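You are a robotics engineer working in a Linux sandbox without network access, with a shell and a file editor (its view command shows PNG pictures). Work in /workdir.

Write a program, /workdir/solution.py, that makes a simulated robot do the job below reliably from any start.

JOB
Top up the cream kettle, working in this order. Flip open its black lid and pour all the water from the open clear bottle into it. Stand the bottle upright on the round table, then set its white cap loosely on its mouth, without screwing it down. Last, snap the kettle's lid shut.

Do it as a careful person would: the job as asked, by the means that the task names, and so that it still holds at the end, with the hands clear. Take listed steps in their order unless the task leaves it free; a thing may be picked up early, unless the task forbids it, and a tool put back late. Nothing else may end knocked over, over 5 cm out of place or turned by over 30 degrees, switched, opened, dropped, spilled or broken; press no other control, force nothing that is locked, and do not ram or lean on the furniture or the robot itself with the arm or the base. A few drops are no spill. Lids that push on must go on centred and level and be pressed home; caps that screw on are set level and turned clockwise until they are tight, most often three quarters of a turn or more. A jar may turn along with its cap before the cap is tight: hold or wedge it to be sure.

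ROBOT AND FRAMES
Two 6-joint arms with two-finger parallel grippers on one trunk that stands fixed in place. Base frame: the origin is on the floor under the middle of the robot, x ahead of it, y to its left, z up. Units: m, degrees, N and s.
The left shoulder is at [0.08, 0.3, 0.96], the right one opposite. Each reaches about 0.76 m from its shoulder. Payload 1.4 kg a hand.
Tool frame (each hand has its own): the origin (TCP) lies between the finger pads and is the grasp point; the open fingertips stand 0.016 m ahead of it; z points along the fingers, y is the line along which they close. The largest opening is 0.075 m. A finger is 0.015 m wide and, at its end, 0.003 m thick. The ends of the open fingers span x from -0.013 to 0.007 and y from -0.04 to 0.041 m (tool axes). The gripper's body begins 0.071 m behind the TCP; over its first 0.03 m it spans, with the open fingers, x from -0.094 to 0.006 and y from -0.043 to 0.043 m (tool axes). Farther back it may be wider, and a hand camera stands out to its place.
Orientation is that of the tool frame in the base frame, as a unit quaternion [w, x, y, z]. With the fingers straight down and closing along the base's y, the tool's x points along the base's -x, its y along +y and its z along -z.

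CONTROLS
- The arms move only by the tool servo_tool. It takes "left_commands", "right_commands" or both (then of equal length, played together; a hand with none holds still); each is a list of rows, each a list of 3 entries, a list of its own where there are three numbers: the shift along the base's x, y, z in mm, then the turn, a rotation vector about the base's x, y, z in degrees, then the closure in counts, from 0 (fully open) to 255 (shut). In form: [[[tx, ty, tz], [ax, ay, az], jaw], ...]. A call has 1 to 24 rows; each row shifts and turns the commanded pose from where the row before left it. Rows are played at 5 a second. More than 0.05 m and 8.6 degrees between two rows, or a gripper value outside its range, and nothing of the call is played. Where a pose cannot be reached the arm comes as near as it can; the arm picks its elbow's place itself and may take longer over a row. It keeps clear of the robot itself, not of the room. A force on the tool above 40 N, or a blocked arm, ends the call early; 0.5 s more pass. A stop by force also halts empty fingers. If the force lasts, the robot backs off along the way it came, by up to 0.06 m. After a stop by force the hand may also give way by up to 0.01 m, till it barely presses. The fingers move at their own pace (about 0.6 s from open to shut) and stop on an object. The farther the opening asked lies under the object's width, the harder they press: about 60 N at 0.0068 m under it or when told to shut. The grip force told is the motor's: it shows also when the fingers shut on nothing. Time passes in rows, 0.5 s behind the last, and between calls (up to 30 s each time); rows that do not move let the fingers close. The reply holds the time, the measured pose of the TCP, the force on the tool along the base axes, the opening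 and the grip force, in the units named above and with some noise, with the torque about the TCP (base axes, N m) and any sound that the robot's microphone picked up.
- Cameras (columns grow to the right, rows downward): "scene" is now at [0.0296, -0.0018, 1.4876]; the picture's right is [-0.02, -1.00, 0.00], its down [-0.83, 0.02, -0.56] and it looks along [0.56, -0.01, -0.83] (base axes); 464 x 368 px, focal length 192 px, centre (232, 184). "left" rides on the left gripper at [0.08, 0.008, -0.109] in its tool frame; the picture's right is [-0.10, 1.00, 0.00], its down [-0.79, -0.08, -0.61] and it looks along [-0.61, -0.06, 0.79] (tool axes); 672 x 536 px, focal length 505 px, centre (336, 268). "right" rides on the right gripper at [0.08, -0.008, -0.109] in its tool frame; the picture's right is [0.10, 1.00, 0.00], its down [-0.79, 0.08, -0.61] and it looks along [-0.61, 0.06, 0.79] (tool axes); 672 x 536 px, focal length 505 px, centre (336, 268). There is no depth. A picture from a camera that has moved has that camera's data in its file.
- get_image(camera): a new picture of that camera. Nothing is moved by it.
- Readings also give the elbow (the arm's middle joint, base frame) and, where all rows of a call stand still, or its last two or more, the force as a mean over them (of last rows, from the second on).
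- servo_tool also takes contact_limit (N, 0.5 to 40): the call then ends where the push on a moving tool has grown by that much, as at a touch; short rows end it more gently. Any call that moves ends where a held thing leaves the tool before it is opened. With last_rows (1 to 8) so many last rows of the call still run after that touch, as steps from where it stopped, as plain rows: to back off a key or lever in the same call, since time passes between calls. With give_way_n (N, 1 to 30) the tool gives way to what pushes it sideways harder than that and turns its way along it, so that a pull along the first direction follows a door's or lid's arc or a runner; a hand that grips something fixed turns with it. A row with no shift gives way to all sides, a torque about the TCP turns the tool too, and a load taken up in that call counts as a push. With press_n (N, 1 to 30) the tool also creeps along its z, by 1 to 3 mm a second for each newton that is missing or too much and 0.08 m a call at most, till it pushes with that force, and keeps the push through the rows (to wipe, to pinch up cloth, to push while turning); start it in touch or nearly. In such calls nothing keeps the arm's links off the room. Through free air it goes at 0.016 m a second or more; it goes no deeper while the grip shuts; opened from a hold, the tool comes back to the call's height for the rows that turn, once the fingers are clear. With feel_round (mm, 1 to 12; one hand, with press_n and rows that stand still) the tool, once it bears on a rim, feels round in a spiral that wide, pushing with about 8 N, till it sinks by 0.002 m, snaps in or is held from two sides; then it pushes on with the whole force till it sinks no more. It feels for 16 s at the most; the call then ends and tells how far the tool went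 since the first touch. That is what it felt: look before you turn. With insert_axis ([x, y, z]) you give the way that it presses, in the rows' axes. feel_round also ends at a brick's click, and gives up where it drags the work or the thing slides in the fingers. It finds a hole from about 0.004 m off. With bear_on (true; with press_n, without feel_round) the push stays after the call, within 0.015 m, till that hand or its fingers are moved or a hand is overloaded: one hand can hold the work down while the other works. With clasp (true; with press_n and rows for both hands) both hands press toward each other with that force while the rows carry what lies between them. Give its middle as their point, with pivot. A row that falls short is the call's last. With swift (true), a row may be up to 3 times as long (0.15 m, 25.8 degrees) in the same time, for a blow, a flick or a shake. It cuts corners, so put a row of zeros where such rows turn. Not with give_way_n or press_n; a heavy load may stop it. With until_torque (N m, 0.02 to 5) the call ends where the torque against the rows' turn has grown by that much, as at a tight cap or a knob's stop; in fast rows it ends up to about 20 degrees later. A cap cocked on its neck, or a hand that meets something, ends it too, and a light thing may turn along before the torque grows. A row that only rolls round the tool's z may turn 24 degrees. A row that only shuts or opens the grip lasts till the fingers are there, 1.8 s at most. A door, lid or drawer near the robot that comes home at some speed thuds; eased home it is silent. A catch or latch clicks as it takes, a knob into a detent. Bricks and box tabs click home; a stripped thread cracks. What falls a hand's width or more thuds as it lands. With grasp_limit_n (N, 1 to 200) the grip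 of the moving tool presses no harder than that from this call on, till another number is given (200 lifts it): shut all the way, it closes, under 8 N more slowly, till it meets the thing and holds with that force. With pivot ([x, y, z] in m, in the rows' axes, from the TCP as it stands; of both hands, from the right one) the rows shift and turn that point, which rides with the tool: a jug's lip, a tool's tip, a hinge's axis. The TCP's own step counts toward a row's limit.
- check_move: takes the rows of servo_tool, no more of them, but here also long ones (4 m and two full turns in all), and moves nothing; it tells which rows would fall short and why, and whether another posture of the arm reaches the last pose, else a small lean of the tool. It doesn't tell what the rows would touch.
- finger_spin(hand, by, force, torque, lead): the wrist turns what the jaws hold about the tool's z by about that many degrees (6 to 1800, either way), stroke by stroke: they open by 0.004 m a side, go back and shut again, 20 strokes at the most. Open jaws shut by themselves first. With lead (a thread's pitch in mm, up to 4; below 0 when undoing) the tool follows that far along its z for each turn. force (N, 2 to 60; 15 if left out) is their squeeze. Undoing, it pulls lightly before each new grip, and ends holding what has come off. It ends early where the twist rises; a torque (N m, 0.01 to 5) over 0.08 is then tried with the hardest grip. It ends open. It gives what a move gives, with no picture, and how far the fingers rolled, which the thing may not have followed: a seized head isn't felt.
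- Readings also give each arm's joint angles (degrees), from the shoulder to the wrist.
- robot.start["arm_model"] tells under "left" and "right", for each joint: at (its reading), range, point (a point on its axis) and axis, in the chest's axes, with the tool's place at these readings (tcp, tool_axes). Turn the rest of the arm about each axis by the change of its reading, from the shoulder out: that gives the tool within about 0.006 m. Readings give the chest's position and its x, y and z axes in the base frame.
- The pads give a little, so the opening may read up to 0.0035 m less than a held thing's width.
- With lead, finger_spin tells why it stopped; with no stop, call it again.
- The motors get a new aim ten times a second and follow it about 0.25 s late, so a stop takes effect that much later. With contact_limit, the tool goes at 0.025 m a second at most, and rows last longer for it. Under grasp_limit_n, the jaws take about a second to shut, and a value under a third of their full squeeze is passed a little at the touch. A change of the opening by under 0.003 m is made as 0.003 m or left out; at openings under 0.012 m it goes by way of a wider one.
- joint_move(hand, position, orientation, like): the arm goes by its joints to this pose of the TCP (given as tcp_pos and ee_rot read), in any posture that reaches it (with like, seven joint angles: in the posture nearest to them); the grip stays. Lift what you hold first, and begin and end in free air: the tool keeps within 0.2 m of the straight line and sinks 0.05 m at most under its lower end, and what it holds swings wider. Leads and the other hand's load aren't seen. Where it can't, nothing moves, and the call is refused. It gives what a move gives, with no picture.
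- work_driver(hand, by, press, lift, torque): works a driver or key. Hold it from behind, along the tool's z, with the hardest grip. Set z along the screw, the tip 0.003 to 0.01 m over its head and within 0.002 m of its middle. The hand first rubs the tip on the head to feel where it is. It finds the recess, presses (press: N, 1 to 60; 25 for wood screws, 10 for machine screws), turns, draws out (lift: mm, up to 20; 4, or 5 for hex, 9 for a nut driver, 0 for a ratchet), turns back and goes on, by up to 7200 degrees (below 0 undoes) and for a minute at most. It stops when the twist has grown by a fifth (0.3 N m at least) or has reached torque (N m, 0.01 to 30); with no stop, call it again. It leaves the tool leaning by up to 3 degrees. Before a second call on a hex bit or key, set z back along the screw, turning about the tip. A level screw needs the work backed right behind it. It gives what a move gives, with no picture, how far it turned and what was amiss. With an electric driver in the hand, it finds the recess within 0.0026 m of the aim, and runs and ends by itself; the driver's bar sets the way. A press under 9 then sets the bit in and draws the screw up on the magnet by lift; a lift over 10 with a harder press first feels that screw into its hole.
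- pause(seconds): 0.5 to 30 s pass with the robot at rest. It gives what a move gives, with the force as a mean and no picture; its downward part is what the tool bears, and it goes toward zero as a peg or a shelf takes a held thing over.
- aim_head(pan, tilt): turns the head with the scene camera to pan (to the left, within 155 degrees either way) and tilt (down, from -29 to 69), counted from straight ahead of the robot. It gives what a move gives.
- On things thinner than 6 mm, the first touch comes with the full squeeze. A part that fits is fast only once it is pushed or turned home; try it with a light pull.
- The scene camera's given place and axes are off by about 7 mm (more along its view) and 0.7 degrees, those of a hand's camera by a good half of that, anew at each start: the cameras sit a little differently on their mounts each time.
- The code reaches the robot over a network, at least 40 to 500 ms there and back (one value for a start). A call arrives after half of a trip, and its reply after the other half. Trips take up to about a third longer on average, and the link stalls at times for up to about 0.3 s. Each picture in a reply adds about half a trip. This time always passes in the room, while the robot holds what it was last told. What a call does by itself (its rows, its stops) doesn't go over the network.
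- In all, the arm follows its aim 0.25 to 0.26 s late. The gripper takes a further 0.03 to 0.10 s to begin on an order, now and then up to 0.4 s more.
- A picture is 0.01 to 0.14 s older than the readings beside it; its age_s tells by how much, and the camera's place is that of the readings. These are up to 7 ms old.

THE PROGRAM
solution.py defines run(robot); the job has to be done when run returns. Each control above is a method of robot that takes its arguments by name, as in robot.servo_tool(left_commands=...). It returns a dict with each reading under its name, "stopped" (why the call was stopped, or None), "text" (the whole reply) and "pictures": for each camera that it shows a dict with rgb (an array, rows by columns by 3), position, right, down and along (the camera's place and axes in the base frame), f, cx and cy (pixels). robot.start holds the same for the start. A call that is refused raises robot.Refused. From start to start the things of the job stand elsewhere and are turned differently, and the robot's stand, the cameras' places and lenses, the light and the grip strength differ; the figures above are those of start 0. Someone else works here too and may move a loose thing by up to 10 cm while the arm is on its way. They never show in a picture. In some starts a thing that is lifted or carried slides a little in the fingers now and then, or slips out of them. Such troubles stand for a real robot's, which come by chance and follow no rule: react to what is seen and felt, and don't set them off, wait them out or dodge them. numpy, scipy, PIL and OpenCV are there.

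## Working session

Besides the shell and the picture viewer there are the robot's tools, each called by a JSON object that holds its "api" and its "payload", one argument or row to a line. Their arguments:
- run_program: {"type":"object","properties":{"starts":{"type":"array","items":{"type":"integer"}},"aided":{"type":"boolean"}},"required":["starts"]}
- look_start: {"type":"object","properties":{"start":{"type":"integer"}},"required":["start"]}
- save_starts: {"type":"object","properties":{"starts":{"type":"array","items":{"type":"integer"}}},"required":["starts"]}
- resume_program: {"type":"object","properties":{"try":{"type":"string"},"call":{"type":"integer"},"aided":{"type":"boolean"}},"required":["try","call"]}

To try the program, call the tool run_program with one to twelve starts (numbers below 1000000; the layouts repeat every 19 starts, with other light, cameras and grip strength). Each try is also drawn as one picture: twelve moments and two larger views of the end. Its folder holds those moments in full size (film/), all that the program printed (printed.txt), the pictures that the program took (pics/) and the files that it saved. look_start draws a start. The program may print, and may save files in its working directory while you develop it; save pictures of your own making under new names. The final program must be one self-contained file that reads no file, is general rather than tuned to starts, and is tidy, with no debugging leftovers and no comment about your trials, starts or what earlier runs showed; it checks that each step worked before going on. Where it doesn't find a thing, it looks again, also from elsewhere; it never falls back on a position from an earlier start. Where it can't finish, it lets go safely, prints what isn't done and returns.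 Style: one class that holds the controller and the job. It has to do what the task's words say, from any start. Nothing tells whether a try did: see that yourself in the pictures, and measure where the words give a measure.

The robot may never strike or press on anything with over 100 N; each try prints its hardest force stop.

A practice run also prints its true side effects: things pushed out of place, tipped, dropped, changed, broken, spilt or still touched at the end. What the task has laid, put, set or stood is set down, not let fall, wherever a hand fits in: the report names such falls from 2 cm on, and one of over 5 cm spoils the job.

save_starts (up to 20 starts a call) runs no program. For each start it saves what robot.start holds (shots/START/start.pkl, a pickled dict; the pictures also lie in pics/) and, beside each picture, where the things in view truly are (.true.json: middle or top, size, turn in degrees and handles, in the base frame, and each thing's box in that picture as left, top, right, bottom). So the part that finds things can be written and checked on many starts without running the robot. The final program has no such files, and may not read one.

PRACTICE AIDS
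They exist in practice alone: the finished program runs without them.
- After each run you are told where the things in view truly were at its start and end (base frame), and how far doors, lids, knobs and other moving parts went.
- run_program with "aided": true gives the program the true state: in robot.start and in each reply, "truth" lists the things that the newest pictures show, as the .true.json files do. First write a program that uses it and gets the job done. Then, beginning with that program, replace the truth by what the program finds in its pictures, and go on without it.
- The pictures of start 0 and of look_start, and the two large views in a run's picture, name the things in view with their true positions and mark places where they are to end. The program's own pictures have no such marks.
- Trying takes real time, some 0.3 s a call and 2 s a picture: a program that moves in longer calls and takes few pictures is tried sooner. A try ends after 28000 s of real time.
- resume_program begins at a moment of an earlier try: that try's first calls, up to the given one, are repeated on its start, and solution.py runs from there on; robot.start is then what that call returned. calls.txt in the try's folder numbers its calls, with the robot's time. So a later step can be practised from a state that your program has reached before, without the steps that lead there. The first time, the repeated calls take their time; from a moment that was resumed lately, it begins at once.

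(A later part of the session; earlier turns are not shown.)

View /tmp/m.png

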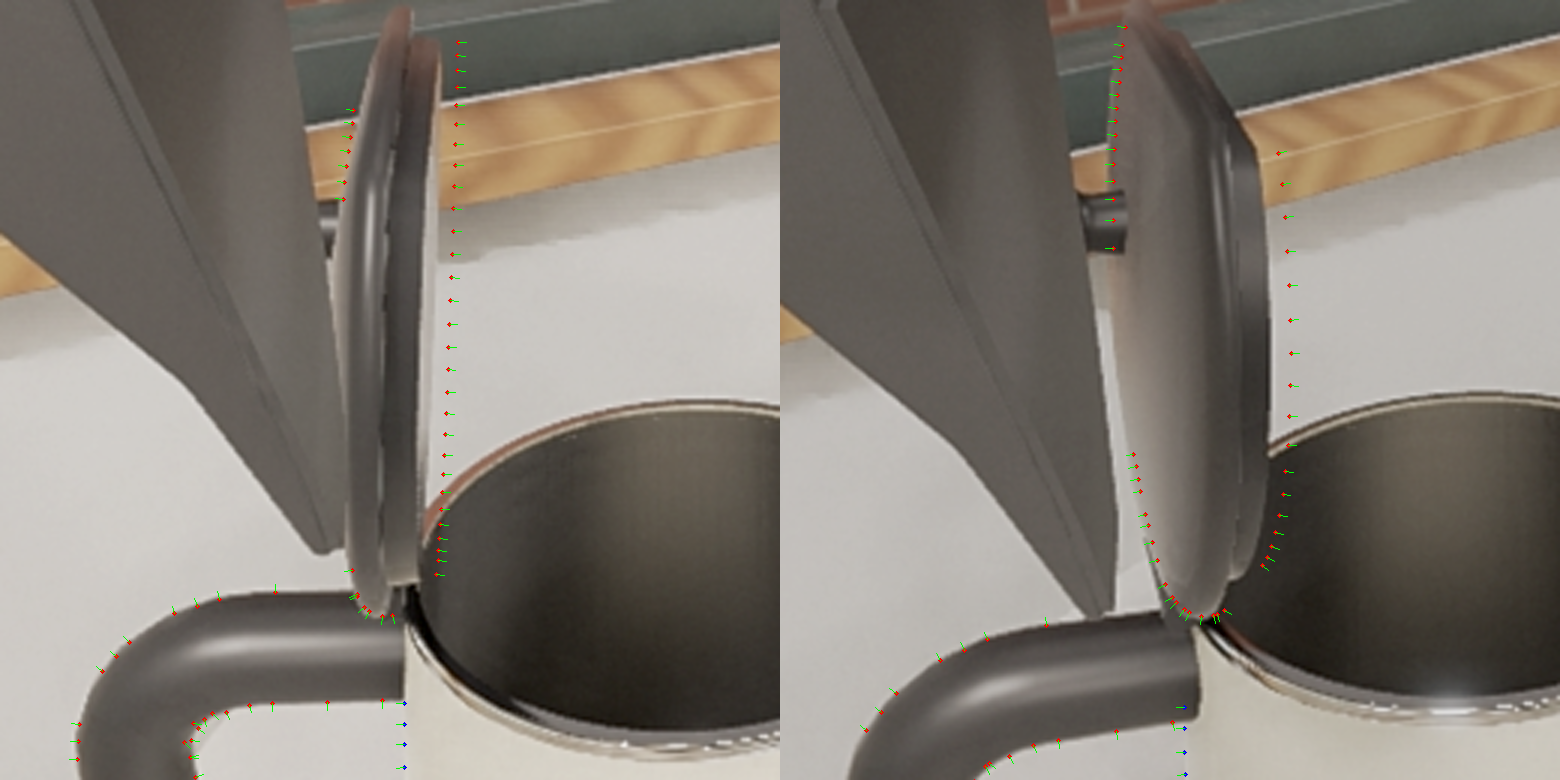

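```bash
cd /workdir; ls; ls src dev runs; wc -l src/*.py; cat src/a_geom.py
```

```text
dev
pics
runs
shots
solution.py
src
start0
tab.py
dev:
am.py
ba.pkl
ba.py
ba2.pkl
ba_b.py
base.py
build.py
e1.py
e2.py
e3.py
err.pkl
err.py
err2.py
fing.py
hooks.py
kin.py
kin0.py
mos.py
ov.py
p1.py
p2.py
p3.py
p4.py
p5.py
sag.py
sim.py
snap.py
t1.py
t2.py
t3.py
t4.py
vis.py
x1.py
x2.py
x3.py
x4.py
x5.py
x6.py
x7.py

runs:
002_start1
003_start0
004_start0
005_start1
005_start12
005_start14
005_start3
005_start4
005_start8
006_start0
007_start0
008_start0
009_start0
010_start0
010_start5
011_start5
012_start5
013_start5
014_start5

src:
a_geom.py
b_est.py
c_move.py
d_job.py
  411 src/a_geom.py
  362 src/b_est.py
  208 src/c_move.py
  273 src/d_job.py
 1254 total
"""Top up a kettle from a bottle, cap the bottle and shut the kettle's lid.

The things are found by matching their outlines with the edges in the pictures. One Kalman
filter holds their poses together with the errors of the arms and cameras, so every picture
also calibrates the arm that took it. Moves are planned for reach and clearance in that model.
Units: m, and degrees wherever an angle is named.
"""
from itertools import product
from types import SimpleNamespace

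import cv2
import numpy as np
from numpy.linalg import inv, norm
from scipy.spatial.transform import Rotation

X, Y, Z = np.eye(3)


# ---------------------------------------------------------------- frames (4 x 4, also in stacks)

def frame(position=(0, 0, 0), axes=np.eye(3)):
    position, axes = np.asarray(position, float), np.asarray(axes, float)
    pose = np.zeros(np.broadcast_shapes(position.shape[:-1], axes.shape[:-2]) + (4, 4))
    pose[..., :3, :3], pose[..., :3, 3], pose[..., 3, 3] = axes, position, 1
    return pose


def turn(axis, degrees):
    angle = np.radians(degrees)[..., None, None]
    cross = np.cross(np.eye(3), axis)
    return frame(axes=np.eye(3) + np.sin(angle) * cross + (1 - np.cos(angle)) * (cross @ cross))


def twist(vector):
    """The frame of a shift and a rotation vector (radians)."""
    return frame(vector[:3], cv2.Rodrigues(np.array(vector[3:], float))[0])


def untwist(pose):
    return np.concatenate([pose[..., :3, 3], Rotation.from_matrix(pose[..., :3, :3]).as_rotvec()], -1)


def apply(pose, points):
    points = np.asarray(points, float)
    if points.ndim == 1:
        return pose[..., :3, :3] @ points + pose[..., :3, 3]
    return points @ np.swapaxes(pose[..., :3, :3], -1, -2) + pose[..., None, :3, 3]


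def unit(vectors):
    return vectors / np.maximum(norm(vectors, axis=-1, keepdims=True), 1e-12)


def bearing(vector):
    return np.degrees(np.arctan2(vector[..., 1], vector[..., 0]))


def lean(pose):
    """The angle between a frame's z axis and the vertical."""
    return np.degrees(np.arccos(np.clip(pose[..., 2, 2], -1, 1)))


def apart(a, b):
    """The distance and the angle between two poses."""
    cosine = ((a[..., :3, :3] * b[..., :3, :3]).sum((-1, -2)) - 1) / 2
    return norm(a[..., :3, 3] - b[..., :3, 3], axis=-1), np.degrees(np.arccos(np.clip(cosine, -1, 1)))


def between(a, b, step=0.01, degrees=3.0):
    """Evenly spaced poses from a to b, without a."""
    distance, angle = apart(a, b)
    count = int(max(distance / step, angle / degrees)) + 1
    share = np.arange(1, count + 1)[:, None] / count
    spin = Rotation.from_matrix(b[:3, :3] @ a[:3, :3].T).as_rotvec()
    return frame(a[:3, 3] + share * (b[:3, 3] - a[:3, 3]),
                 Rotation.from_rotvec(share * spin).as_matrix() @ a[:3, :3])


def grid(*values):
    """All combinations of the values, one array for each."""
    return np.array(list(product(*values)), float).T


# ---------------------------------------------------------------- the arms
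# Joints here: pan (to the left), shoulder, elbow, wrist pitch, wrist yaw (to the left), roll.

SIDE = {"left": 1.0, "right": -1.0}
OTHER = {"left": "right", "right": "left"}
UPPER_ARM, FOREARM, WRIST = 0.264, np.array([0.245, 0, 0.06]), 0.074
WRIST_TO_TCP = np.array([0.044, 0, 0.1664])
LEVEL_TOOL = frame(axes=[[0, 0, 1], [0, 1, 0], [-1, 0, 0]])
LOWEST, HIGHEST = np.array([[-140, -88, 2, -88, -88, -118], [140, 118, 175, 88, 88, 118]], float)
COMPLIANCE = np.array([0.6, 0.65, 1.3, 4.0, 4.0, 6.0])  # degrees that a joint gives per N m
PARKED = {hand: np.array([15 * side, -5, 85, 70, 0, 0]) for hand, side in SIDE.items()}
OPENING = 0.075
STAND = (0.155, 0.45, 0.895)


def arm_base(hand):
    return np.array([0.06, 0.3 * SIDE[hand], 0.96])


def tool_pose(position, yaw, pitch, roll=0.0):
    """The tool pointing along yaw, dipped by pitch, with its camera underneath at no roll."""
    return frame(position) @ turn(Z, yaw) @ turn(Y, pitch) @ turn(X, roll) @ LEVEL_TOOL


def arm_chain(hand, q):
    """The frames of shoulder, elbow, wrist pitch joint, wrist centre and tool."""
    q = np.asarray(q, float)
    shoulder = frame(arm_base(hand)) @ turn(Z, q[..., 0]) @ frame(0.02 * X) @ turn(Y, q[..., 1])
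    elbow = shoulder @ frame(UPPER_ARM * Z) @ turn(Y, q[..., 2] - 90)
    pitch = elbow @ frame(FOREARM) @ turn(Y, q[..., 3])
    wrist = pitch @ frame(WRIST * X)
    tool = wrist @ turn(Z, q[..., 4]) @ turn(X, q[..., 5]) @ LEVEL_TOOL @ frame(WRIST_TO_TCP)
    return shoulder, elbow, pitch, wrist, tool


def forward(hand, q):
    return arm_chain(hand, q)[-1]


def levers(hand, q):
    """The torque that one newton of weight at the TCP puts on each joint."""
    heights = forward(hand, q[..., None, :] + 0.01 * np.eye(7, 6, -1))[..., 2, 3]
    return (heights[..., :1] - heights[..., 1:]) / np.radians(0.01)


def inverse(hand, pose):
    """The joint angles of a tool pose and the room left to the limits (degrees, or mm of reach)."""
    wrist = apply(pose, -WRIST_TO_TCP) - arm_base(hand)
    pan = bearing(wrist)
    axes = turn(Z, -pan) @ pose
    pitch = np.arctan2(-axes[..., 2, 2], axes[..., 0, 2])
    up = np.sin(pitch)[..., None] * axes[..., 0, :2] + np.cos(pitch)[..., None] * axes[..., 2, :2]
    out = np.hypot(wrist[..., 0], wrist[..., 1]) - 0.02 - WRIST * np.cos(pitch)
    high = wrist[..., 2] + WRIST * np.sin(pitch)
    span, fore = np.hypot(out, high), norm(FOREARM)
    bend = np.arccos(np.clip((span ** 2 - UPPER_ARM ** 2 - fore ** 2) / (2 * UPPER_ARM * fore), -1, 1))
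    shoulder = np.arctan2(out, high) - np.arctan2(fore * np.sin(bend), UPPER_ARM + fore * np.cos(bend))
    elbow = bend + np.arctan2(FOREARM[2], FOREARM[0])
    q = np.degrees(np.stack([np.radians(pan), shoulder, elbow,
                             (pitch - shoulder - elbow + 1.5 * np.pi) % (2 * np.pi) - np.pi,
                             np.arcsin(np.clip(axes[..., 1, 2], -1, 1)),
                             np.arctan2(up[..., 1], -up[..., 0])], -1))
    return q, np.minimum(np.minimum(q - LOWEST, HIGHEST - q).min(-1), 1000 * (UPPER_ARM + fore - span))


def hand_balls(opening, fingertips=True):
    """Balls (x, y, z, radius) in the tool frame that fill the gripper and its camera."""
    finger = [(0.000, 0.006, -0.014, 0.006), (-0.013, 0.005, -0.014, 0.006), (-0.025, 0.005, -0.014, 0.005),
              (-0.003, 0.010, -0.031, 0.009), (-0.022, 0.010, -0.031, 0.009), (-0.040, 0.008, -0.031, 0.008),
              (-0.008, 0.016, -0.054, 0.015), (-0.036, 0.016, -0.054, 0.015), (-0.060, 0.016, -0.056, 0.015),
              (-0.082, 0.016, -0.062, 0.013)]
    if fingertips:
        finger += [(0.002, 0.002, 0.013, 0.003), (-0.004, 0.002, 0.013, 0.003),
                   (0.002, 0.003, 0.000, 0.004), (-0.013, 0.003, 0.000, 0.004)]
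    balls = [(x, side * (opening / 2 + y), z, r) for x, y, z, r in finger for side in (1, -1)]
    balls += [(x, y, -0.085, 0.016) for x in (-0.078, -0.055, -0.032, -0.009) for y in (-0.04, -0.014, 0.014, 0.04)]
    balls += [(-0.044, 0, z, 0.034) for z in (-0.11, -0.14, -0.17)]
    balls += [(0.01, 0, -0.12, 0.01), (0.035, 0, -0.12, 0.012), (0.06, 0, -0.12, 0.014), (0.088, 0, -0.12, 0.026)]
    return np.array(balls)


def arm_balls(hand, q, in_hand):
    """The centres and radii of the balls that fill an arm, given those in its tool frame."""
    shoulder, elbow, pitch, wrist, tool = arm_chain(hand, q)
    parts = [(shoulder, [(0, 0, z, 0.05) for z in (0.07, 0.14, 0.2, 0.264)]),
             (elbow, [(x, 0, 0.06, 0.04) for x in (0.06, 0.12, 0.18, 0.245)]),
             (wrist, [(-0.04, 0, 0.03, 0.03), (0, 0, 0.068, 0.042)]), (tool, in_hand)]
    return (np.concatenate([apply(link, np.array(balls)[:, :3]) for link, balls in parts], -2),
            np.concatenate([np.array(balls)[:, 3] for _, balls in parts]))


def gaps_between(balls, others):
    """How near each of a stack of sets of balls comes to another set."""
    (centres, radii), gap = balls, np.full(balls[0].shape[:-2], 0.08)
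    low, high = centres.reshape(-1, 3).min(0), centres.reshape(-1, 3).max(0)
    for centre, radius in zip(*others):
        if norm(centre - np.clip(centre, low, high)) < radius + 0.12:
            gap = np.minimum(gap, (norm(centres - centre, axis=-1) - radii).min(-1) - radius)
    return gap


# ---------------------------------------------------------------- the things
# Each frame lies under the thing's axis at its foot. The kettle's x points to its handle, and
# the lid has the kettle's frame while it is shut. Profiles are rows of (radius, height).

def arc(centre, radius, first, last, count):
    angle = np.radians(np.linspace(first, last, count))
    return centre + radius * np.stack([np.cos(angle), np.sin(angle)], 1)


TABLE_TOP, TABLE_RADIUS, WALL = 0.72, 0.2985, 0.31
KETTLE_WALL = np.array([(0.078, 0.0164), (0.0749, 0.06), (0.0697, 0.105), (0.0647, 0.15), (0.0598, 0.19)])
KETTLE_FOOT, KETTLE_RIM, KETTLE_MOUTH = 0.0754, 0.196, 0.055
HANDLE = np.insert(np.vstack([(0.06, 0.1771), arc((0.0936, 0.1514), 0.029, 90, 0, 4), (0.1226, 0.134),
                              (0.1226, 0.087), arc((0.0936, 0.0694), 0.029, 0, -90, 4), (0.075, 0.0357)]), 1, 0, 1)
HANDLE_RADIUS = 0.0114
GAUGE = np.array([(r * np.cos(np.radians(a)), r * np.sin(np.radians(a)), z) for a, r, z in
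                  ((-112, 0.0772, 0.0424), (-112, 0.0664, 0.1444), (-92.5, 0.0664, 0.1444), (-92.5, 0.0772, 0.0424))])
SWITCH, SPOUT = np.array([0.047, -0.096, 0.022]), np.array([-0.062, 0, 0.18])
LID_DOME = np.vstack([arc((0.054, 0.1977), 0.0049, -15, 72, 40),
                      [(0.0555 * r, 0.2024 + 0.0056 * (1 - r * r)) for r in np.linspace(0.97, 0.05, 29)]])
LID_RADIUS, LID_BRIM, LID_PLUG, LID_CUT, LID_OPEN = 0.059, 0.1963, 0.189, -0.039, 82.0
HINGE, KNOB = np.array([0.0615, 0, 0.199]), np.array([-0.013, 0, 0.2216])
KNOB_HEAD = arc((0.0067, KNOB[2]), 0.0049, -85, 85, 18)
BOTTLE = np.array([(0.0308, 0.006), (0.0308, 0.1498), (0.0238, 0.1602), (0.0238, 0.175)])
BOTTLE_RADIUS, (MOUTH_RADIUS, BOTTLE_HEIGHT) = BOTTLE[0, 0], BOTTLE[-1]
CAP_RADIUS, CAP_SKIRT = 0.0268, 0.0143
CAP_PINCH = np.array([0.002, 0, 0.0168])
NOZZLE = np.array([(0.0083, CAP_SKIRT), (0.0017, 0.05)])
FINGER = np.array([(0.0055, 0.022, -0.0465), (0.0053, 0.0075, -0.0113), (0.0053, 0.0026, 0.016),
                   (0.0048, 0, 0.0154), (-0.0057, 0, 0.0154), (-0.0188, 0, 0.0006), (-0.0568, 0.003, -0.038)])
# Pouring: the bottle's tilt, and how far its lip is short of the kettle's axis and above the rim.
POUR = np.array([(0, 0.105, 0.085), (35, 0.045, 0.075), (50, 0.028, 0.067), (85, 0.018, 0.04), (103, 0.014, 0.04),
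                 (120, 0.01, 0.04)])
EXTENT = {"kettle": ((0.02, 0, 0.1), 0.13), "lid": ((0, 0, 0.205), 0.06),
          "bottle": ((0, 0, 0.09), 0.095), "cap": ((0, 0, 0.02), 0.035)}


def lid_turn(degrees):
    return frame(HINGE) @ turn(Y, degrees) @ frame(-HINGE)


def distance_to(name, points):
    """How far points in a thing's frame lie outside it."""
    x, y, z = np.moveaxis(points, -1, 0)
    radius = np.hypot(x, y)

    def outside(side, low, high):
        end = np.maximum(low - z, z - high)
        return np.where((side > 0) & (end > 0), np.hypot(side, end), np.maximum(side, end))

    def lathed(profile, low):
        return outside(radius - np.interp(z, profile[:, 1], profile[:, 0]), low, profile[-1, 1])

    if name == "table":
        return outside(radius - TABLE_RADIUS, -0.03, 0)
    if name == "kettle":
        dx, dz = np.abs(x - 0.06) - 0.0336, np.abs(z - 0.1104) - 0.041
        loop = np.hypot(np.maximum(dx, 0), np.maximum(dz, 0)) + np.minimum(np.maximum(dx, dz), 0) - 0.029
        body = np.vstack([(KETTLE_FOOT - 0.001, 0), KETTLE_WALL, (LID_RADIUS - 0.001, KETTLE_RIM)])
        return np.minimum.reduce([lathed(body, 0), np.maximum(np.hypot(loop, y) - HANDLE_RADIUS, 0.05 - x),
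                                  outside(np.hypot(x - SPOUT[0], y) - 0.021, 0.165, KETTLE_RIM),
                                  outside(np.hypot(x - SWITCH[0], y - SWITCH[1]) - 0.02, 0.017, 0.027)])
    if name == "lid":
        plate = outside(radius - LID_RADIUS + 0.001, LID_BRIM, np.interp(radius, *LID_DOME[:10:-1].T))
        plug = outside(radius - KETTLE_MOUTH + 0.003, LID_PLUG, LID_BRIM + 0.002)
        return np.maximum(np.minimum(plate, plug), LID_CUT - x)
    if name == "knob":
        return outside(np.hypot(x - KNOB[0], y) - 0.012, LID_BRIM, KNOB[2] + 0.005)
    if name == "bottle":
        return lathed(BOTTLE, 0)
    return np.minimum(outside(radius - CAP_RADIUS, 0, CAP_SKIRT), lathed(NOZZLE, 0))


def carried(name, pose):
    """Balls that fill a thing that is carried at this pose."""
    if name == "bottle":
        balls = [(0, 0, z, BOTTLE_RADIUS) for z in np.linspace(0.031, 0.14, 7)]
        rings = (0.026, 0.005), (0.019, BOTTLE_HEIGHT - 0.005)
    else:
        balls, rings = [(0, 0, 0.025, 0.008), (0, 0, 0.044, 0.006)], [(0.022, 0.005)]
    balls = np.array(balls + [(x, y, z, 0.005) for r, z in rings for x, y in arc(0, r, 0, 324, 10)])
    return np.c_[apply(pose, balls[:, :3]), balls[:, 3]]


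# Outlines as seen from an eye: points, outward normals across the line of sight, and validity.

def along(corners, count):
    """Points and directions along a line through the corners, the same number on each stretch."""
    at = (np.arange(count) + 0.5) / count * (len(corners) - 1)
    stretch = np.diff(corners, axis=0)[at.astype(int)]
    return corners[at.astype(int)] + stretch * (at % 1)[:, None], unit(stretch)


def silhouette(profile, eye, count=None, centre=np.zeros(3)):
    points, tangents = along(profile, count) if count else (profile, unit(np.gradient(profile, axis=0)))
    (r, z), (down, out), eye = points.T, tangents.T, eye - centre
    cosine = (r + down * (eye[2] - z) / np.maximum(out, 1e-6)) / max(np.hypot(*eye[:2]), 1e-6)
    angle = np.arctan2(eye[1], eye[0]) + np.arccos(np.clip(cosine, -1, 1)) * [[1], [-1]]
    radial = np.stack([np.cos(angle), np.sin(angle), 0 * angle], -1)
    return ((radial * r[:, None] + z[:, None] * Z + centre).reshape(-1, 3),
            (radial * out[:, None] - down[:, None] * Z).reshape(-1, 3), np.tile(np.abs(cosine) < 1, 2))


def crease(points, tangents, outward, eye):
    normals = unit(np.cross(tangents, points - eye))
    return points, normals * np.where((normals * outward).sum(-1) < 0, -1, 1)[:, None], np.ones(len(points), bool)


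def ring(radius, height, eye, out, up, count):
    radial = np.insert(arc(0, 1, 0, 360, count + 1)[1:], 2, 0, 1)
    return crease(radius * radial + height * Z, np.cross(Z, radial), out * radial + up * Z, eye)


def tube(path, radius, eye, count):
    axis, tangents = along(path, count)
    sight = axis - eye - tangents * ((axis - eye) * tangents).sum(1)[:, None]
    sine = np.minimum(radius / norm(sight, axis=1, keepdims=True), 1)
    side = np.cross(tangents, unit(sight)) * np.sqrt(1 - sine ** 2)
    normals = np.vstack([side - unit(sight) * sine, -side - unit(sight) * sine])
    return np.vstack([axis, axis]) + radius * normals, normals, np.ones(2 * count, bool)


def only(outline, test):
    return outline[0], outline[1], outline[2] & test(outline[0])


def outlines(name, eye, opened):
    """A thing's outlines, each with a flag that tells whether its inner side is the darker one."""
    def facing(points):
        return (unit(points * [1, 1, 0]) * unit(eye - points)).sum(1) > 0.2

    def off_spout(points):
        return (points[:, 0] > -0.035) | (points[:, 2] < 0.14)

    if name == "table":
        return [(ring(TABLE_RADIUS, 0, eye, 1, 0, 240), False)]
    if name == "kettle":
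        sides = [along(GAUGE[[i - 1, i]], 12 if i % 2 else 3) for i in range(4)]
        points, tangents = (np.vstack(part) for part in zip(*sides))
        return [(ring(KETTLE_FOOT, 0, eye, 1, -1, 72), True),
                (only(ring(KETTLE_WALL[0, 0] + 0.0005, KETTLE_WALL[0, 1], eye, 0, 1, 72), facing), True),
                (only(silhouette(KETTLE_WALL, eye, 28), off_spout), False),
                (tube(HANDLE, HANDLE_RADIUS, eye, 33), True),
                (only(crease(points, tangents, points - GAUGE.mean(0), eye), facing), True)]
    if name == "lid":
        cut = np.array([(LID_CUT + 1e-4, y, LID_BRIM + 0.004) for y in np.linspace(-0.04, 0.04, 14)])
        rims = [silhouette(LID_DOME, eye), ring(LID_RADIUS, LID_BRIM, eye, 1, -1, 64), crease(cut, Y, -X, eye)]
        rims += [ring(KETTLE_MOUTH - 0.003, LID_PLUG, eye, 1, -1, 64)] * opened
        points, normals, valid = (np.concatenate(part) for part in zip(*rims))
        valid &= points[:, 0] > LID_CUT
        outermost = (normals @ points[valid].T).max(1) - (normals * points).sum(1) < 0.001
        return [((points, normals, valid & outermost), True), (silhouette(KNOB_HEAD, eye, centre=KNOB * X), False)]
    if name == "bottle":
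        return [(silhouette(BOTTLE[:2], eye, 28), False), (silhouette(BOTTLE[1:], eye, 8), False),
                (ring(MOUTH_RADIUS, BOTTLE_HEIGHT, eye, 1, 1, 40), False),
                (only(ring(0.0265, 0, eye, 1, -1, 32), lambda p: ((eye - p) * (unit(p) - Z)).sum(1) > 0), False)]
    if name == "cap":
        return [(ring(CAP_RADIUS, CAP_SKIRT, eye, 1, 1, 40), False), (ring(CAP_RADIUS, 0, eye, 1, -1, 40), False),
                (silhouette(np.array([(CAP_RADIUS, 0), (CAP_RADIUS, CAP_SKIRT)]), eye, 4), False),
                (silhouette(NOZZLE, eye, 8), False)]
    fingers = []
    for side in (1, -1):
        stretches = [along((FINGER[i:i + 2] + OPENING / 2 * Y) * [1, side, 1], count)
                     for i, count in enumerate((14, 10, 3, 4, 8, 12))]
        points, tangents = (np.vstack(part) for part in zip(*stretches))
        fingers.append((crease(points, tangents, side * np.cross(points - eye, tangents), eye), True))
    return fingers


# ---------------------------------------------------------------- pictures

def read_picture(camera, picture):
    lab = cv2.cvtColor(np.asarray(picture["rgb"], np.float32) / 255, cv2.COLOR_RGB2Lab)
    lab[..., 0] *= np.clip(75 / np.percentile(lab[..., 0], 85), 0.9, 1.8)
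    lab[..., 1:] = cv2.GaussianBlur(lab[..., 1:], (0, 0), 1.0)
    lab = cv2.GaussianBlur(lab, (0, 0), 0.6)
    gx, gy = (cv2.Sobel(lab, cv2.CV_32F, *order, scale=1 / 8) for order in ((1, 0), (0, 1)))
    direction = np.dstack([(gx * gx - gy * gy).sum(-1), 2 * (gx * gy).sum(-1)])
    slope = np.dstack([gx[..., 0], gy[..., 0]])
    edges = np.dstack([direction / ((gx * gx + gy * gy).sum(-1, keepdims=True) + 1),
                       1.2 * slope / np.sqrt((slope * slope).sum(-1, keepdims=True) + 16)])
    white = np.median(lab[lab[..., 0] > np.percentile(lab[..., 0], 75)], axis=0)
    tinted = np.clip(np.maximum(norm(lab[..., 1:] - white[1:], axis=-1) / 4 - 1, 3.5 - 7 * lab[..., 0] / white[0]), 0, 1)
    left, _, right = np.linalg.svd(np.array([picture["right"], picture["down"], picture["along"]], float).T)
    return SimpleNamespace(camera=camera, lab=lab, edges=edges, tinted=tinted.astype(np.float32),
                           pose=frame(picture["position"], left @ right),
                           f=picture["f"], centre=np.array([picture["cx"], picture["cy"]]) - 0.5,
                           free=np.ones(lab.shape[:2], bool), grain=0.4 if camera == "scene" else 1.0)


def project(view, points):
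    return points[..., :2] / np.maximum(points[..., 2:], 1e-3) * view.f + view.centre


def sample(image, pixels, border=cv2.BORDER_CONSTANT):
    return np.concatenate([cv2.remap(image, pixels[i:i + 30000].astype(np.float32), None, cv2.INTER_LINEAR,
                                     borderMode=border) for i in range(0, len(pixels), 30000)])


def edge_field(view, blur, masked=True):
    edges = view.edges * view.free[..., None] if masked else view.edges
    return cv2.GaussianBlur(edges, (0, 0), blur) if blur else edges


def agreement(field, pixels, normals, dark):
    """How well the picture's edges run along outline points: near 1 on an edge, near 0 by chance."""
    found, (nx, ny) = sample(field, pixels), np.moveaxis(normals, -1, 0)
    return np.where(dark, found[..., 2] * nx + found[..., 3] * ny,
                    found[..., 0] * (nx * nx - ny * ny) + found[..., 1] * 2 * nx * ny)


def nearest_edges(view, marks, reach):
    """The offset along each mark's normal to the likeliest edge, and that edge's strength."""
    step = 0.5 if reach < 4 else 1.0
    steps = np.arange(-np.ceil(reach) - 1, np.ceil(reach) + 1.01, step)
    across = marks.pixels[:, None] + marks.normals[:, None] * steps[:, None]
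    tangents = (marks.normals[:, ::-1] * [1, -1])[:, None] * view.grain
    profile = sum(sample(view.lab, across + k * tangents, cv2.BORDER_REPLICATE) for k in (-1.5, 0, 1.5)) / 3
    slope = np.gradient(profile, step, axis=1)
    size = np.where(marks.dark[:, None], np.maximum(slope[..., 0], 0) / 2, np.sqrt((slope ** 2 * [1, 2, 2]).sum(-1)))
    before, here, after = size[:, :-2], size[:, 1:-1], size[:, 2:]
    strength = here / (here + 1.5) * ((here >= before) & (here > after))
    offset = steps[1:-1] + step * np.clip((before - after) / np.minimum(2 * (before + after) - 4 * here, -1e-6), -1, 1)
    best = np.arange(len(size)), (strength * np.exp(-0.5 * (steps[1:-1] / reach) ** 2)).argmax(1)
    return offset[best], strength[best]
```

```bash
cd /workdir; cat src/b_est.py
```

```text
class Failure(Exception):
    """A step of the job that cannot be done."""


BLOCKS = ["scene", "table", "kettle", "lid", "bottle", "cap"] + [
    hand + part for hand in SIDE for part in ("_joints", "_slack", "_mount")]
SLOT = {name: slice(6 * i, 6 * i + 6) for i, name in enumerate(BLOCKS)}
SIZE = 6 * len(BLOCKS)
SLACK = (2.0, 2.0, 2.0, 0.3, 0.3, 0.3)
FAINT = ("table", "bottle", "cap")
FOUND = {"table": 0.4, "kettle": 0.55, "bottle": 0.5, "cap": 0.42}


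def variances(spread):
    """The covariance of a pose with these standard deviations in mm and degrees."""
    return np.diag(np.r_[np.array(spread[:3]) / 1000, np.radians(spread[3:])] ** 2)


def parts(name):
    return [name, "lid"] if name == "kettle" else [name] if name else []


class KettleJob:
    def __init__(self, robot):
        self.robot = robot
        self.note(robot.start)
        self.command = dict(self.read)
        self.jaw = {hand: 0 for hand in SIDE}
        self.load = {hand: 0.0 for hand in SIDE}
        self.trim = {hand: np.zeros(6) for hand in SIDE}
        self.holder = {"bottle": None, "cap": None}
        self.known, self.view, self.heard = [], None, ""
        self.mean = {name: np.zeros(6) if name.endswith("_joints") else np.eye(4) for name in BLOCKS}
        self.cov = np.zeros((SIZE, SIZE))
        self.doubt("scene", (4, 4, 7, 0.5, 0.5, 0.5))
        self.given = {"scene": read_picture("scene", robot.start["pictures"]["scene"]).pose}
        for hand in SIDE:
            self.given[hand] = inv(self.read[hand]) @ read_picture(hand, robot.start["pictures"][hand]).pose
            self.doubt(hand + "_slack", SLACK)
            self.doubt(hand + "_mount", (2.5, 2.5, 5, 0.25, 0.25, 0.25))
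            self.cov[SLOT[hand + "_joints"], SLOT[hand + "_joints"]] = np.diag(
                np.radians([0.9, 1.4, 1.7, 2.8, 2.2, 3.8]) ** 2)

    # ------------------------------------------------------------ the model of the scene

    def note(self, reply):
        self.state = reply
        self.read = {hand: frame(reply[hand + "_tcp_pos"],
                                 Rotation.from_quat(np.roll(reply[hand + "_ee_rot"], -1)).as_matrix()) for hand in SIDE}

    def joints(self, hand):
        pan, shoulder, _, elbow, pitch, yaw, roll = self.state[hand + "_joint angles"]
        return np.array([-SIDE[hand] * pan, shoulder, elbow, pitch, SIDE[hand] * (yaw - 90), -SIDE[hand] * roll])

    def true_joints(self, hand):
        return self.joints(hand) + np.degrees(self.mean[hand + "_joints"])

    def shifted(self, change):
        return {name: value + change[SLOT[name]] if name.endswith("_joints") else value @ twist(change[SLOT[name]])
                for name, value in self.mean.items()}

    def frames(self, change=None):
        """The estimated poses of the tools, cameras and things, after a change of the estimate."""
        mean = self.mean if change is None else self.shifted(change)
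        poses = {"scene_camera": self.given["scene"] @ mean["scene"], "table": mean["table"], "kettle": mean["kettle"]}
        poses["lid"] = poses["knob"] = mean["kettle"] @ frame(HINGE) @ mean["lid"] @ frame(-HINGE)
        for hand in SIDE:
            read, true = forward(hand, self.joints(hand) + np.degrees([np.zeros(6), mean[hand + "_joints"]]))
            poses[hand] = true @ inv(read) @ self.read[hand] @ mean[hand + "_slack"]
            poses[hand + "_camera"] = poses[hand] @ self.given[hand] @ mean[hand + "_mount"]
        for name, holder in self.holder.items():
            poses[name] = poses[holder] @ mean[name] if holder else mean[name]
        return poses

    def pose(self, name):
        return self.frames()[name]

    def lid_angle(self):
        return np.degrees(untwist(self.mean["lid"])[4])

    def doubt(self, name, spread, pivot=(0, 0, 0)):
        """Add doubt about a pose, with its turns taken about a point of its frame."""
        lever = np.eye(6)
        lever[:3, 3:] = np.cross(np.eye(3), pivot)
        self.cov[SLOT[name], SLOT[name]] += lever @ variances(spread) @ lever.T

    def put(self, name, pose, spread):
        """Start a thing's estimate afresh."""
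        self.mean[name] = pose
        self.cov[SLOT[name], :] = self.cov[:, SLOT[name]] = 0
        self.doubt(name, spread)
        if name not in self.known:
            self.known.append(name)

    def stand(self, name, pose, spread):
        """Start afresh with a thing that stands upright on the table."""
        upright = frame([*pose[:2, 3], TABLE_TOP]) @ turn(Z, bearing(pose[:2, 0]) * (name == "kettle"))
        self.put(name, upright, (spread, spread, 0, 0, 0, spread if name == "kettle" else 0))

    def loosen(self, hand, kept):
        """Keep only a share of what is known about the arm's play, which changes as it moves."""
        slot = SLOT[hand + "_slack"]
        self.mean[hand + "_slack"] = twist(kept * untwist(self.mean[hand + "_slack"]))
        self.cov[slot, :] *= kept
        self.cov[:, slot] *= kept
        self.cov[slot, slot] += (1 - kept ** 2) * variances(SLACK)

    # ------------------------------------------------------------ matching the model with a picture

    def cover(self, view):
        """Mark the pixels that the robot itself fills."""
        poses, covered = self.frames(), np.zeros(view.free.shape, np.uint8)
        to_camera = inv(poses[view.camera + "_camera"])
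        if view.camera == "scene":
            for hand in SIDE:
                centres, radii = arm_balls(hand, self.true_joints(hand), hand_balls(self.state[hand + "_width"]))
                centres = apply(to_camera, centres)
                for pixel, size in zip(project(view, centres), view.f * radii / np.maximum(centres[:, 2], 0.05)):
                    cv2.circle(covered, tuple(np.clip(pixel, -9999, 9999).astype(int).tolist()), int(size + 2), 1, -1)
        else:
            half = self.state[view.camera + "_width"] / 2
            finger = np.vstack([FINGER, [(0.006, 0.03, -0.055), (0.006, 0.03, -0.07), (0.006, 0, -0.07)]])
            body = grid((-0.09, 0.006), (-0.06, 0.06), (-0.064, -0.09)).T
            for corners in (finger + half * Y, (finger + half * Y) * [1, -1, 1], body):
                pixels = project(view, apply(to_camera @ poses[view.camera], corners))
                cv2.fillConvexPoly(covered, cv2.convexHull(pixels.astype(np.int32)), 1)
            covered = cv2.dilate(covered, np.ones((13, 13), np.uint8))
        view.free = covered == 0

    def hidden(self, view, poses, points, blockers):
        """Which points the things, or the arm opposite the camera, hide from it."""
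        eye, hidden = poses[view.camera + "_camera"][:3, 3], np.zeros(len(points), bool)
        length, sight = norm(eye - points, axis=1), unit(eye - points)
        for name in blockers:
            middle, size = EXTENT[name]
            nearest = ((apply(poses[name], middle) - points) * sight).sum(1)
            first, last = np.clip(nearest - size, 0.002, length), np.clip(nearest + size, 0.002, length)
            steps = first[:, None] + (last - first)[:, None] * np.linspace(0, 1, 24) ** 1.3
            rays = apply(inv(poses[name]), points[:, None] + sight[:, None] * steps[..., None])
            hidden |= (distance_to(name, rays) < -0.0003).any(1)
        if view.camera in SIDE:
            hand = OTHER[view.camera]
            centres, radii = arm_balls(hand, self.true_joints(hand), hand_balls(self.state[hand + "_width"]))
            offsets = centres - points[:, None]
            nearest = np.clip((offsets * sight[:, None]).sum(-1), 0, length[:, None])
            hidden |= (norm(offsets - nearest[..., None] * sight[:, None], axis=-1) < radii + 0.002).any(1)
        return hidden

    def marks(self, view, poses, names, blockers=None, clipped=True):
        """The outline points of the named things that the camera should see."""
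        if blockers is None:
            blockers = [name for name in self.known if name in ("kettle", "lid", "cap")]
        camera, pieces = poses[view.camera + "_camera"], []
        for name in names:
            to_camera = inv(camera) @ poses[name]
            for (points, normals, valid), dark in outlines(name, inv(to_camera)[:3, 3], int(self.lid_angle() > 20)):
                seen = apply(to_camera, points)
                pixels = project(view, seen)
                valid = valid & (seen[:, 2] > 0.03)
                if clipped:
                    valid &= (pixels > 3).all(1) & (pixels < np.array(view.free.shape[::-1]) - 4).all(1)
                    if name not in SIDE:
                        valid[valid] = view.free[tuple(pixels[valid].astype(int).T[::-1])]
                kept = np.flatnonzero(valid)
                kept = kept[np.unique(pixels[kept] // (4 * view.grain) @ [1, 10000], return_index=True)[1]]
                pieces.append((np.full(len(kept), name), apply(poses[name], points[kept]),
                              normals[kept] @ poses[name][:3, :3].T, pixels[kept], np.full(len(kept), dark)))
        owners, points, normals, pixels, dark = (np.concatenate(part) for part in zip(*pieces))
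        shown = np.isin(owners, list(SIDE)) | ~self.hidden(view, poses, points + 0.001 * normals, blockers)
        return SimpleNamespace(names=owners[shown], points=points[shown], across=normals[shown], pixels=pixels[shown],
                               normals=unit((normals[shown] @ camera[:3, :3])[:, :2]), dark=dark[shown])

    def sensitivities(self, view, names):
        """How each thing moves in the camera's frame (shift and turn) with each estimated value."""
        def seen(change):
            poses = self.frames(change)
            return inv(poses[view.camera + "_camera"]) @ np.array([poses[name] for name in names])

        rates, back = np.zeros((len(names), 6, SIZE)), inv(seen(None))
        for i in np.flatnonzero(np.diag(self.cov) > 0):
            rates[..., i] = untwist(seen(np.eye(SIZE)[i] * 1e-5) @ back) / 1e-5
        return dict(zip(names, rates))

    @staticmethod
    def pixel_rates(view, poses, marks, rates):
        points = apply(inv(poses[view.camera + "_camera"]), marks.points)
        rates = np.array([rates[name] for name in marks.names])
        motion = rates[:, :3] + np.cross(rates[:, 3:], points[..., None], axis=1)
        return (motion[:, :2] - (points[:, :2] / points[:, 2:])[..., None] * motion[:, 2:]) * (
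            view.f / points[:, 2, None, None])

    def rough_fit(self, view, names, rates):
        """The change of the estimate, drawn from its doubt, under which the outlines agree best."""
        poses = self.frames()
        marks = self.marks(view, poses, names)
        if len(marks.names) < 10:
            return np.zeros(SIZE)
        values, vectors = np.linalg.eigh(self.cov)
        root = vectors * np.sqrt(np.maximum(values, 0))
        moves = self.pixel_rates(view, poses, marks, rates) @ root
        _, sizes, modes = np.linalg.svd((moves * marks.normals[..., None]).sum(1), full_matrices=False)
        sizes = sizes / np.sqrt(len(moves)) / view.grain
        modes, sizes = modes[sizes > 0.4][:12], sizes[sizes > 0.4][:12]
        if not len(modes):
            return np.zeros(SIZE)
        moves, random = (moves @ modes.T).astype(np.float32), np.random.default_rng(0)
        tries = random.normal(size=(int(np.clip(300 * sizes[0], 500, 6000)), len(modes))) * 1.3
        tries[0] = 0
        for blur, keep in ((5, 60), (4, 40), (3, 30), (2.5, 20), (2, 10), (1.5, 1)):
            field = edge_field(view, blur * view.grain, masked=names[0] not in SIDE)
            pixels = marks.pixels + np.einsum("pik,tk->tpi", moves, tries.astype(np.float32), optimize=True)
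            score = agreement(field, pixels, marks.normals, marks.dark).mean(1) * blur - 0.004 * (tries ** 2).sum(1)
            best = tries[np.argsort(-score)[:keep]]
            tries = np.repeat(best, 900 // keep, 0)
            tries = np.vstack([best, tries + random.normal(size=tries.shape) * np.minimum(0.5 * blur / sizes, 0.6)])
        return root @ modes.T @ best[0]

    def fit(self, view, names, rough=True):
        """Fit the estimate to a picture, without keeping the result yet."""
        rates = self.sensitivities(view, names)
        change = self.rough_fit(view, names, rates) if rough else np.zeros(SIZE)
        information = np.zeros((SIZE, SIZE))
        for reach in np.array([7, 5, 4, 3, 3]) * (1 + view.grain) / 2:
            poses = self.frames(change)
            marks = self.marks(view, poses, names)
            if not len(marks.names):
                break
            offsets, strengths = nearest_edges(view, marks, reach)
            slopes = (self.pixel_rates(view, poses, marks, rates) * marks.normals[..., None]).sum(1)
            weights = strengths / (1 + (offsets / (0.35 * reach)) ** 2) ** 2
            for name in names:
                own = marks.names == name
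                weights[own] *= min(1, 40 / max(own.sum(), 1))
            information = slopes.T @ (slopes * weights[:, None])
            change = self.cov @ np.linalg.solve(np.eye(SIZE) + information @ self.cov,
                                                slopes.T @ (weights * (offsets + slopes @ change)))
        marks = self.marks(view, self.frames(change), names)
        counts = {name: int((marks.names == name).sum()) for name in names}
        scores = dict.fromkeys(names, 0.0)
        if len(marks.names):
            agree = agreement(edge_field(view, 0.7 * view.grain, False), marks.pixels[None], marks.normals, marks.dark)[0]
            scores = {name: agree[marks.names == name].sum() / max(counts[name], 1) for name in names}
        return SimpleNamespace(change=change, information=information, counts=counts, scores=scores)

    def keep(self, fitted):
        self.mean = self.shifted(fitted.change)
        cov = self.cov @ inv(np.eye(SIZE) + fitted.information @ self.cov)
        self.cov = (cov + cov.T) / 2

    def blemish(self, view, name, places):
        """A cap is white, so colour or dark where it would be counts against a place."""
        if name != "cap":
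            return np.zeros(len(places))
        top = np.insert(np.vstack([arc(0, 0.008, 0, 240, 3), arc(0, 0.02, 0, 315, 8)]), 2, CAP_SKIRT / 2, 1)
        pixels = project(view, apply(inv(self.pose(view.camera + "_camera")), places[:, None] + top))
        return 0.6 * sample(view.tinted * view.free, pixels).mean(1)

    def scan(self, view, name, around, radius, count=3):
        """The likeliest places for a thing that stands within the radius of a point."""
        poses, step = self.frames(), 0.004 if name in ("bottle", "cap") else 0.007
        camera = poses[view.camera + "_camera"]
        places = grid(*[np.arange(-radius, radius, step)] * 2, [0]).T
        places = places[norm(places, axis=1) < radius] + [*around[:2], TABLE_TOP]
        if name != "table":
            places = places[norm(places - poses["table"][:3, 3], axis=1) < TABLE_RADIUS - 0.03]
            middles = apply(inv(camera), places + EXTENT[name][0][2] * Z)
            places = places[(middles[:, 2] > 0.08) & (np.abs(project(view, middles) / view.centre - 1) < 1.1).all(1)]
        if name in ("bottle", "cap"):
            others = [other for other in ("kettle", "bottle") if other != name and other in self.standing()]
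            for other in others:
                places = places[distance_to(other, apply(inv(poses[other]), places + 0.01 * Z)) > 0.02]
            places = places[~self.hidden(view, poses, places + EXTENT[name][0][2] * Z, others)]
        if not len(places):
            return []
        stands = frame(places) @ turn(Z, bearing(camera[:3, 3] - places))
        typical = stands[norm(places - places.mean(0), axis=1).argmin()]
        names = parts(name)
        field, found = edge_field(view, 2.2 * view.grain + 0.2), []
        for yaw in range(0, 360, 15) if name == "kettle" else [0]:
            poses[name] = typical @ turn(Z, yaw)
            if name == "kettle":
                poses["lid"] = poses[name] @ lid_turn(self.lid_angle())
            marks = self.marks(view, poses, names, [n for n in names if n in ("kettle", "lid", "cap")], False)
            some = slice(None, None, len(marks.dark) // 120 + 1)
            moved = (inv(camera) @ stands @ inv(typical)).astype(np.float32)
            normals = unit((marks.across[some] @ np.swapaxes(moved[:, :3, :3], 1, 2))[..., :2])
            pixels = project(view, apply(moved, marks.points[some]))
            found.append((agreement(field, pixels, normals, marks.dark[some]).mean(1) - self.blemish(view, name, places),
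                          np.full(len(places), yaw)))
        scores, yaws = (np.concatenate(part) for part in zip(*found))
        places, best = np.tile(np.arange(len(places)), len(found)), []
        while len(best) < count and scores.max() > 0:
            i = scores.argmax()
            best.append(stands[places[i]] @ turn(Z, yaws[i]))
            near = norm(stands[places, :3, 3] - best[-1][:3, 3], axis=1) < 0.025
            scores[near & (np.abs((yaws - yaws[i] + 180) % 360 - 180) < 40)] = 0
        return best

    def weigh_place(self, view, name, place, rough=False):
        """Fit a standing thing near a place, leaving the estimate as it is; gives the score and the pose."""
        before, names = (dict(self.mean), self.cov, self.known), parts(name)
        self.cov, self.known = np.zeros((SIZE, SIZE)), list(dict.fromkeys(self.known + names))
        self.stand(name, place, 6)
        fitted = self.fit(view, names, rough)
        place = self.frames(fitted.change)[name]
        self.mean, self.cov, self.known = before
        score = sum(fitted.scores[n] * fitted.counts[n] for n in names) / max(sum(fitted.counts.values()), 40)
        return score - self.blemish(view, name, place[None, :3, 3])[0], place

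    def search(self, view, name, around, radius):
        """The score and the pose of the best place for a standing thing."""
        return max([self.weigh_place(view, name, place) for place in self.scan(view, name, around, radius)],
                   key=lambda result: result[0], default=(0, frame(around)))

    def match(self, view, names):
        """Update the estimate from those of the named things that the picture bears out."""
        for _ in range(3):
            if not names:
                break
            fitted = self.fit(view, names)
            shown = [name for name in names if fitted.counts[name]]
            names = [name for name in shown if fitted.scores[name] > (0.35 if name in FAINT else 0.45)]
            if names and sum(fitted.counts[name] for name in shown if name not in names) < 8:
                self.keep(fitted)
                return {name: fitted.scores[name] for name in names if fitted.counts[name] >= 12}
        return {}

    def picture(self, camera):
        view = read_picture(camera, self.robot.get_image(camera=camera)["pictures"][camera])
        if camera in SIDE:
            self.read[camera] = view.pose @ inv(self.given[camera])
        else:
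            self.given[camera] = view.pose
        self.cover(view)
        return view

    def follow_up(self, view, name, radius):
        """Search round a standing thing's place, and start afresh if it has been moved."""
        here = self.mean[name]
        score, place = self.search(view, name, here[:3, 3], radius)
        distance, angle = apart(here, place)
        if score < FOUND[name] or distance < 0.01 and angle < 8:
            return False
        if self.weigh_place(view, name, here, rough=True)[0] + 0.08 > score:
            return False
        self.stand(name, place, 8)
        return True

    def look(self, camera, target=None, radius=0.13):
        """Take a picture and update the estimate; gives the scores of the things that it shows."""
        view = self.view = self.picture(camera)
        seen = self.match(view, [name for name in self.known if name not in parts(target)])
        for name in self.standing():
            if name != target and name not in seen and len(self.marks(view, self.frames(), [name]).names) > 25 \
                    and camera != "scene" and self.follow_up(view, name, 0.13):
                seen.update(self.match(view, parts(name)))
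        if target in self.standing():
            self.follow_up(view, target, radius)
        return {**seen, **self.match(view, parts(target))}

    def standing(self):
        return [name for name in self.known if name in FOUND and name != "table" and not self.holder.get(name)]
```

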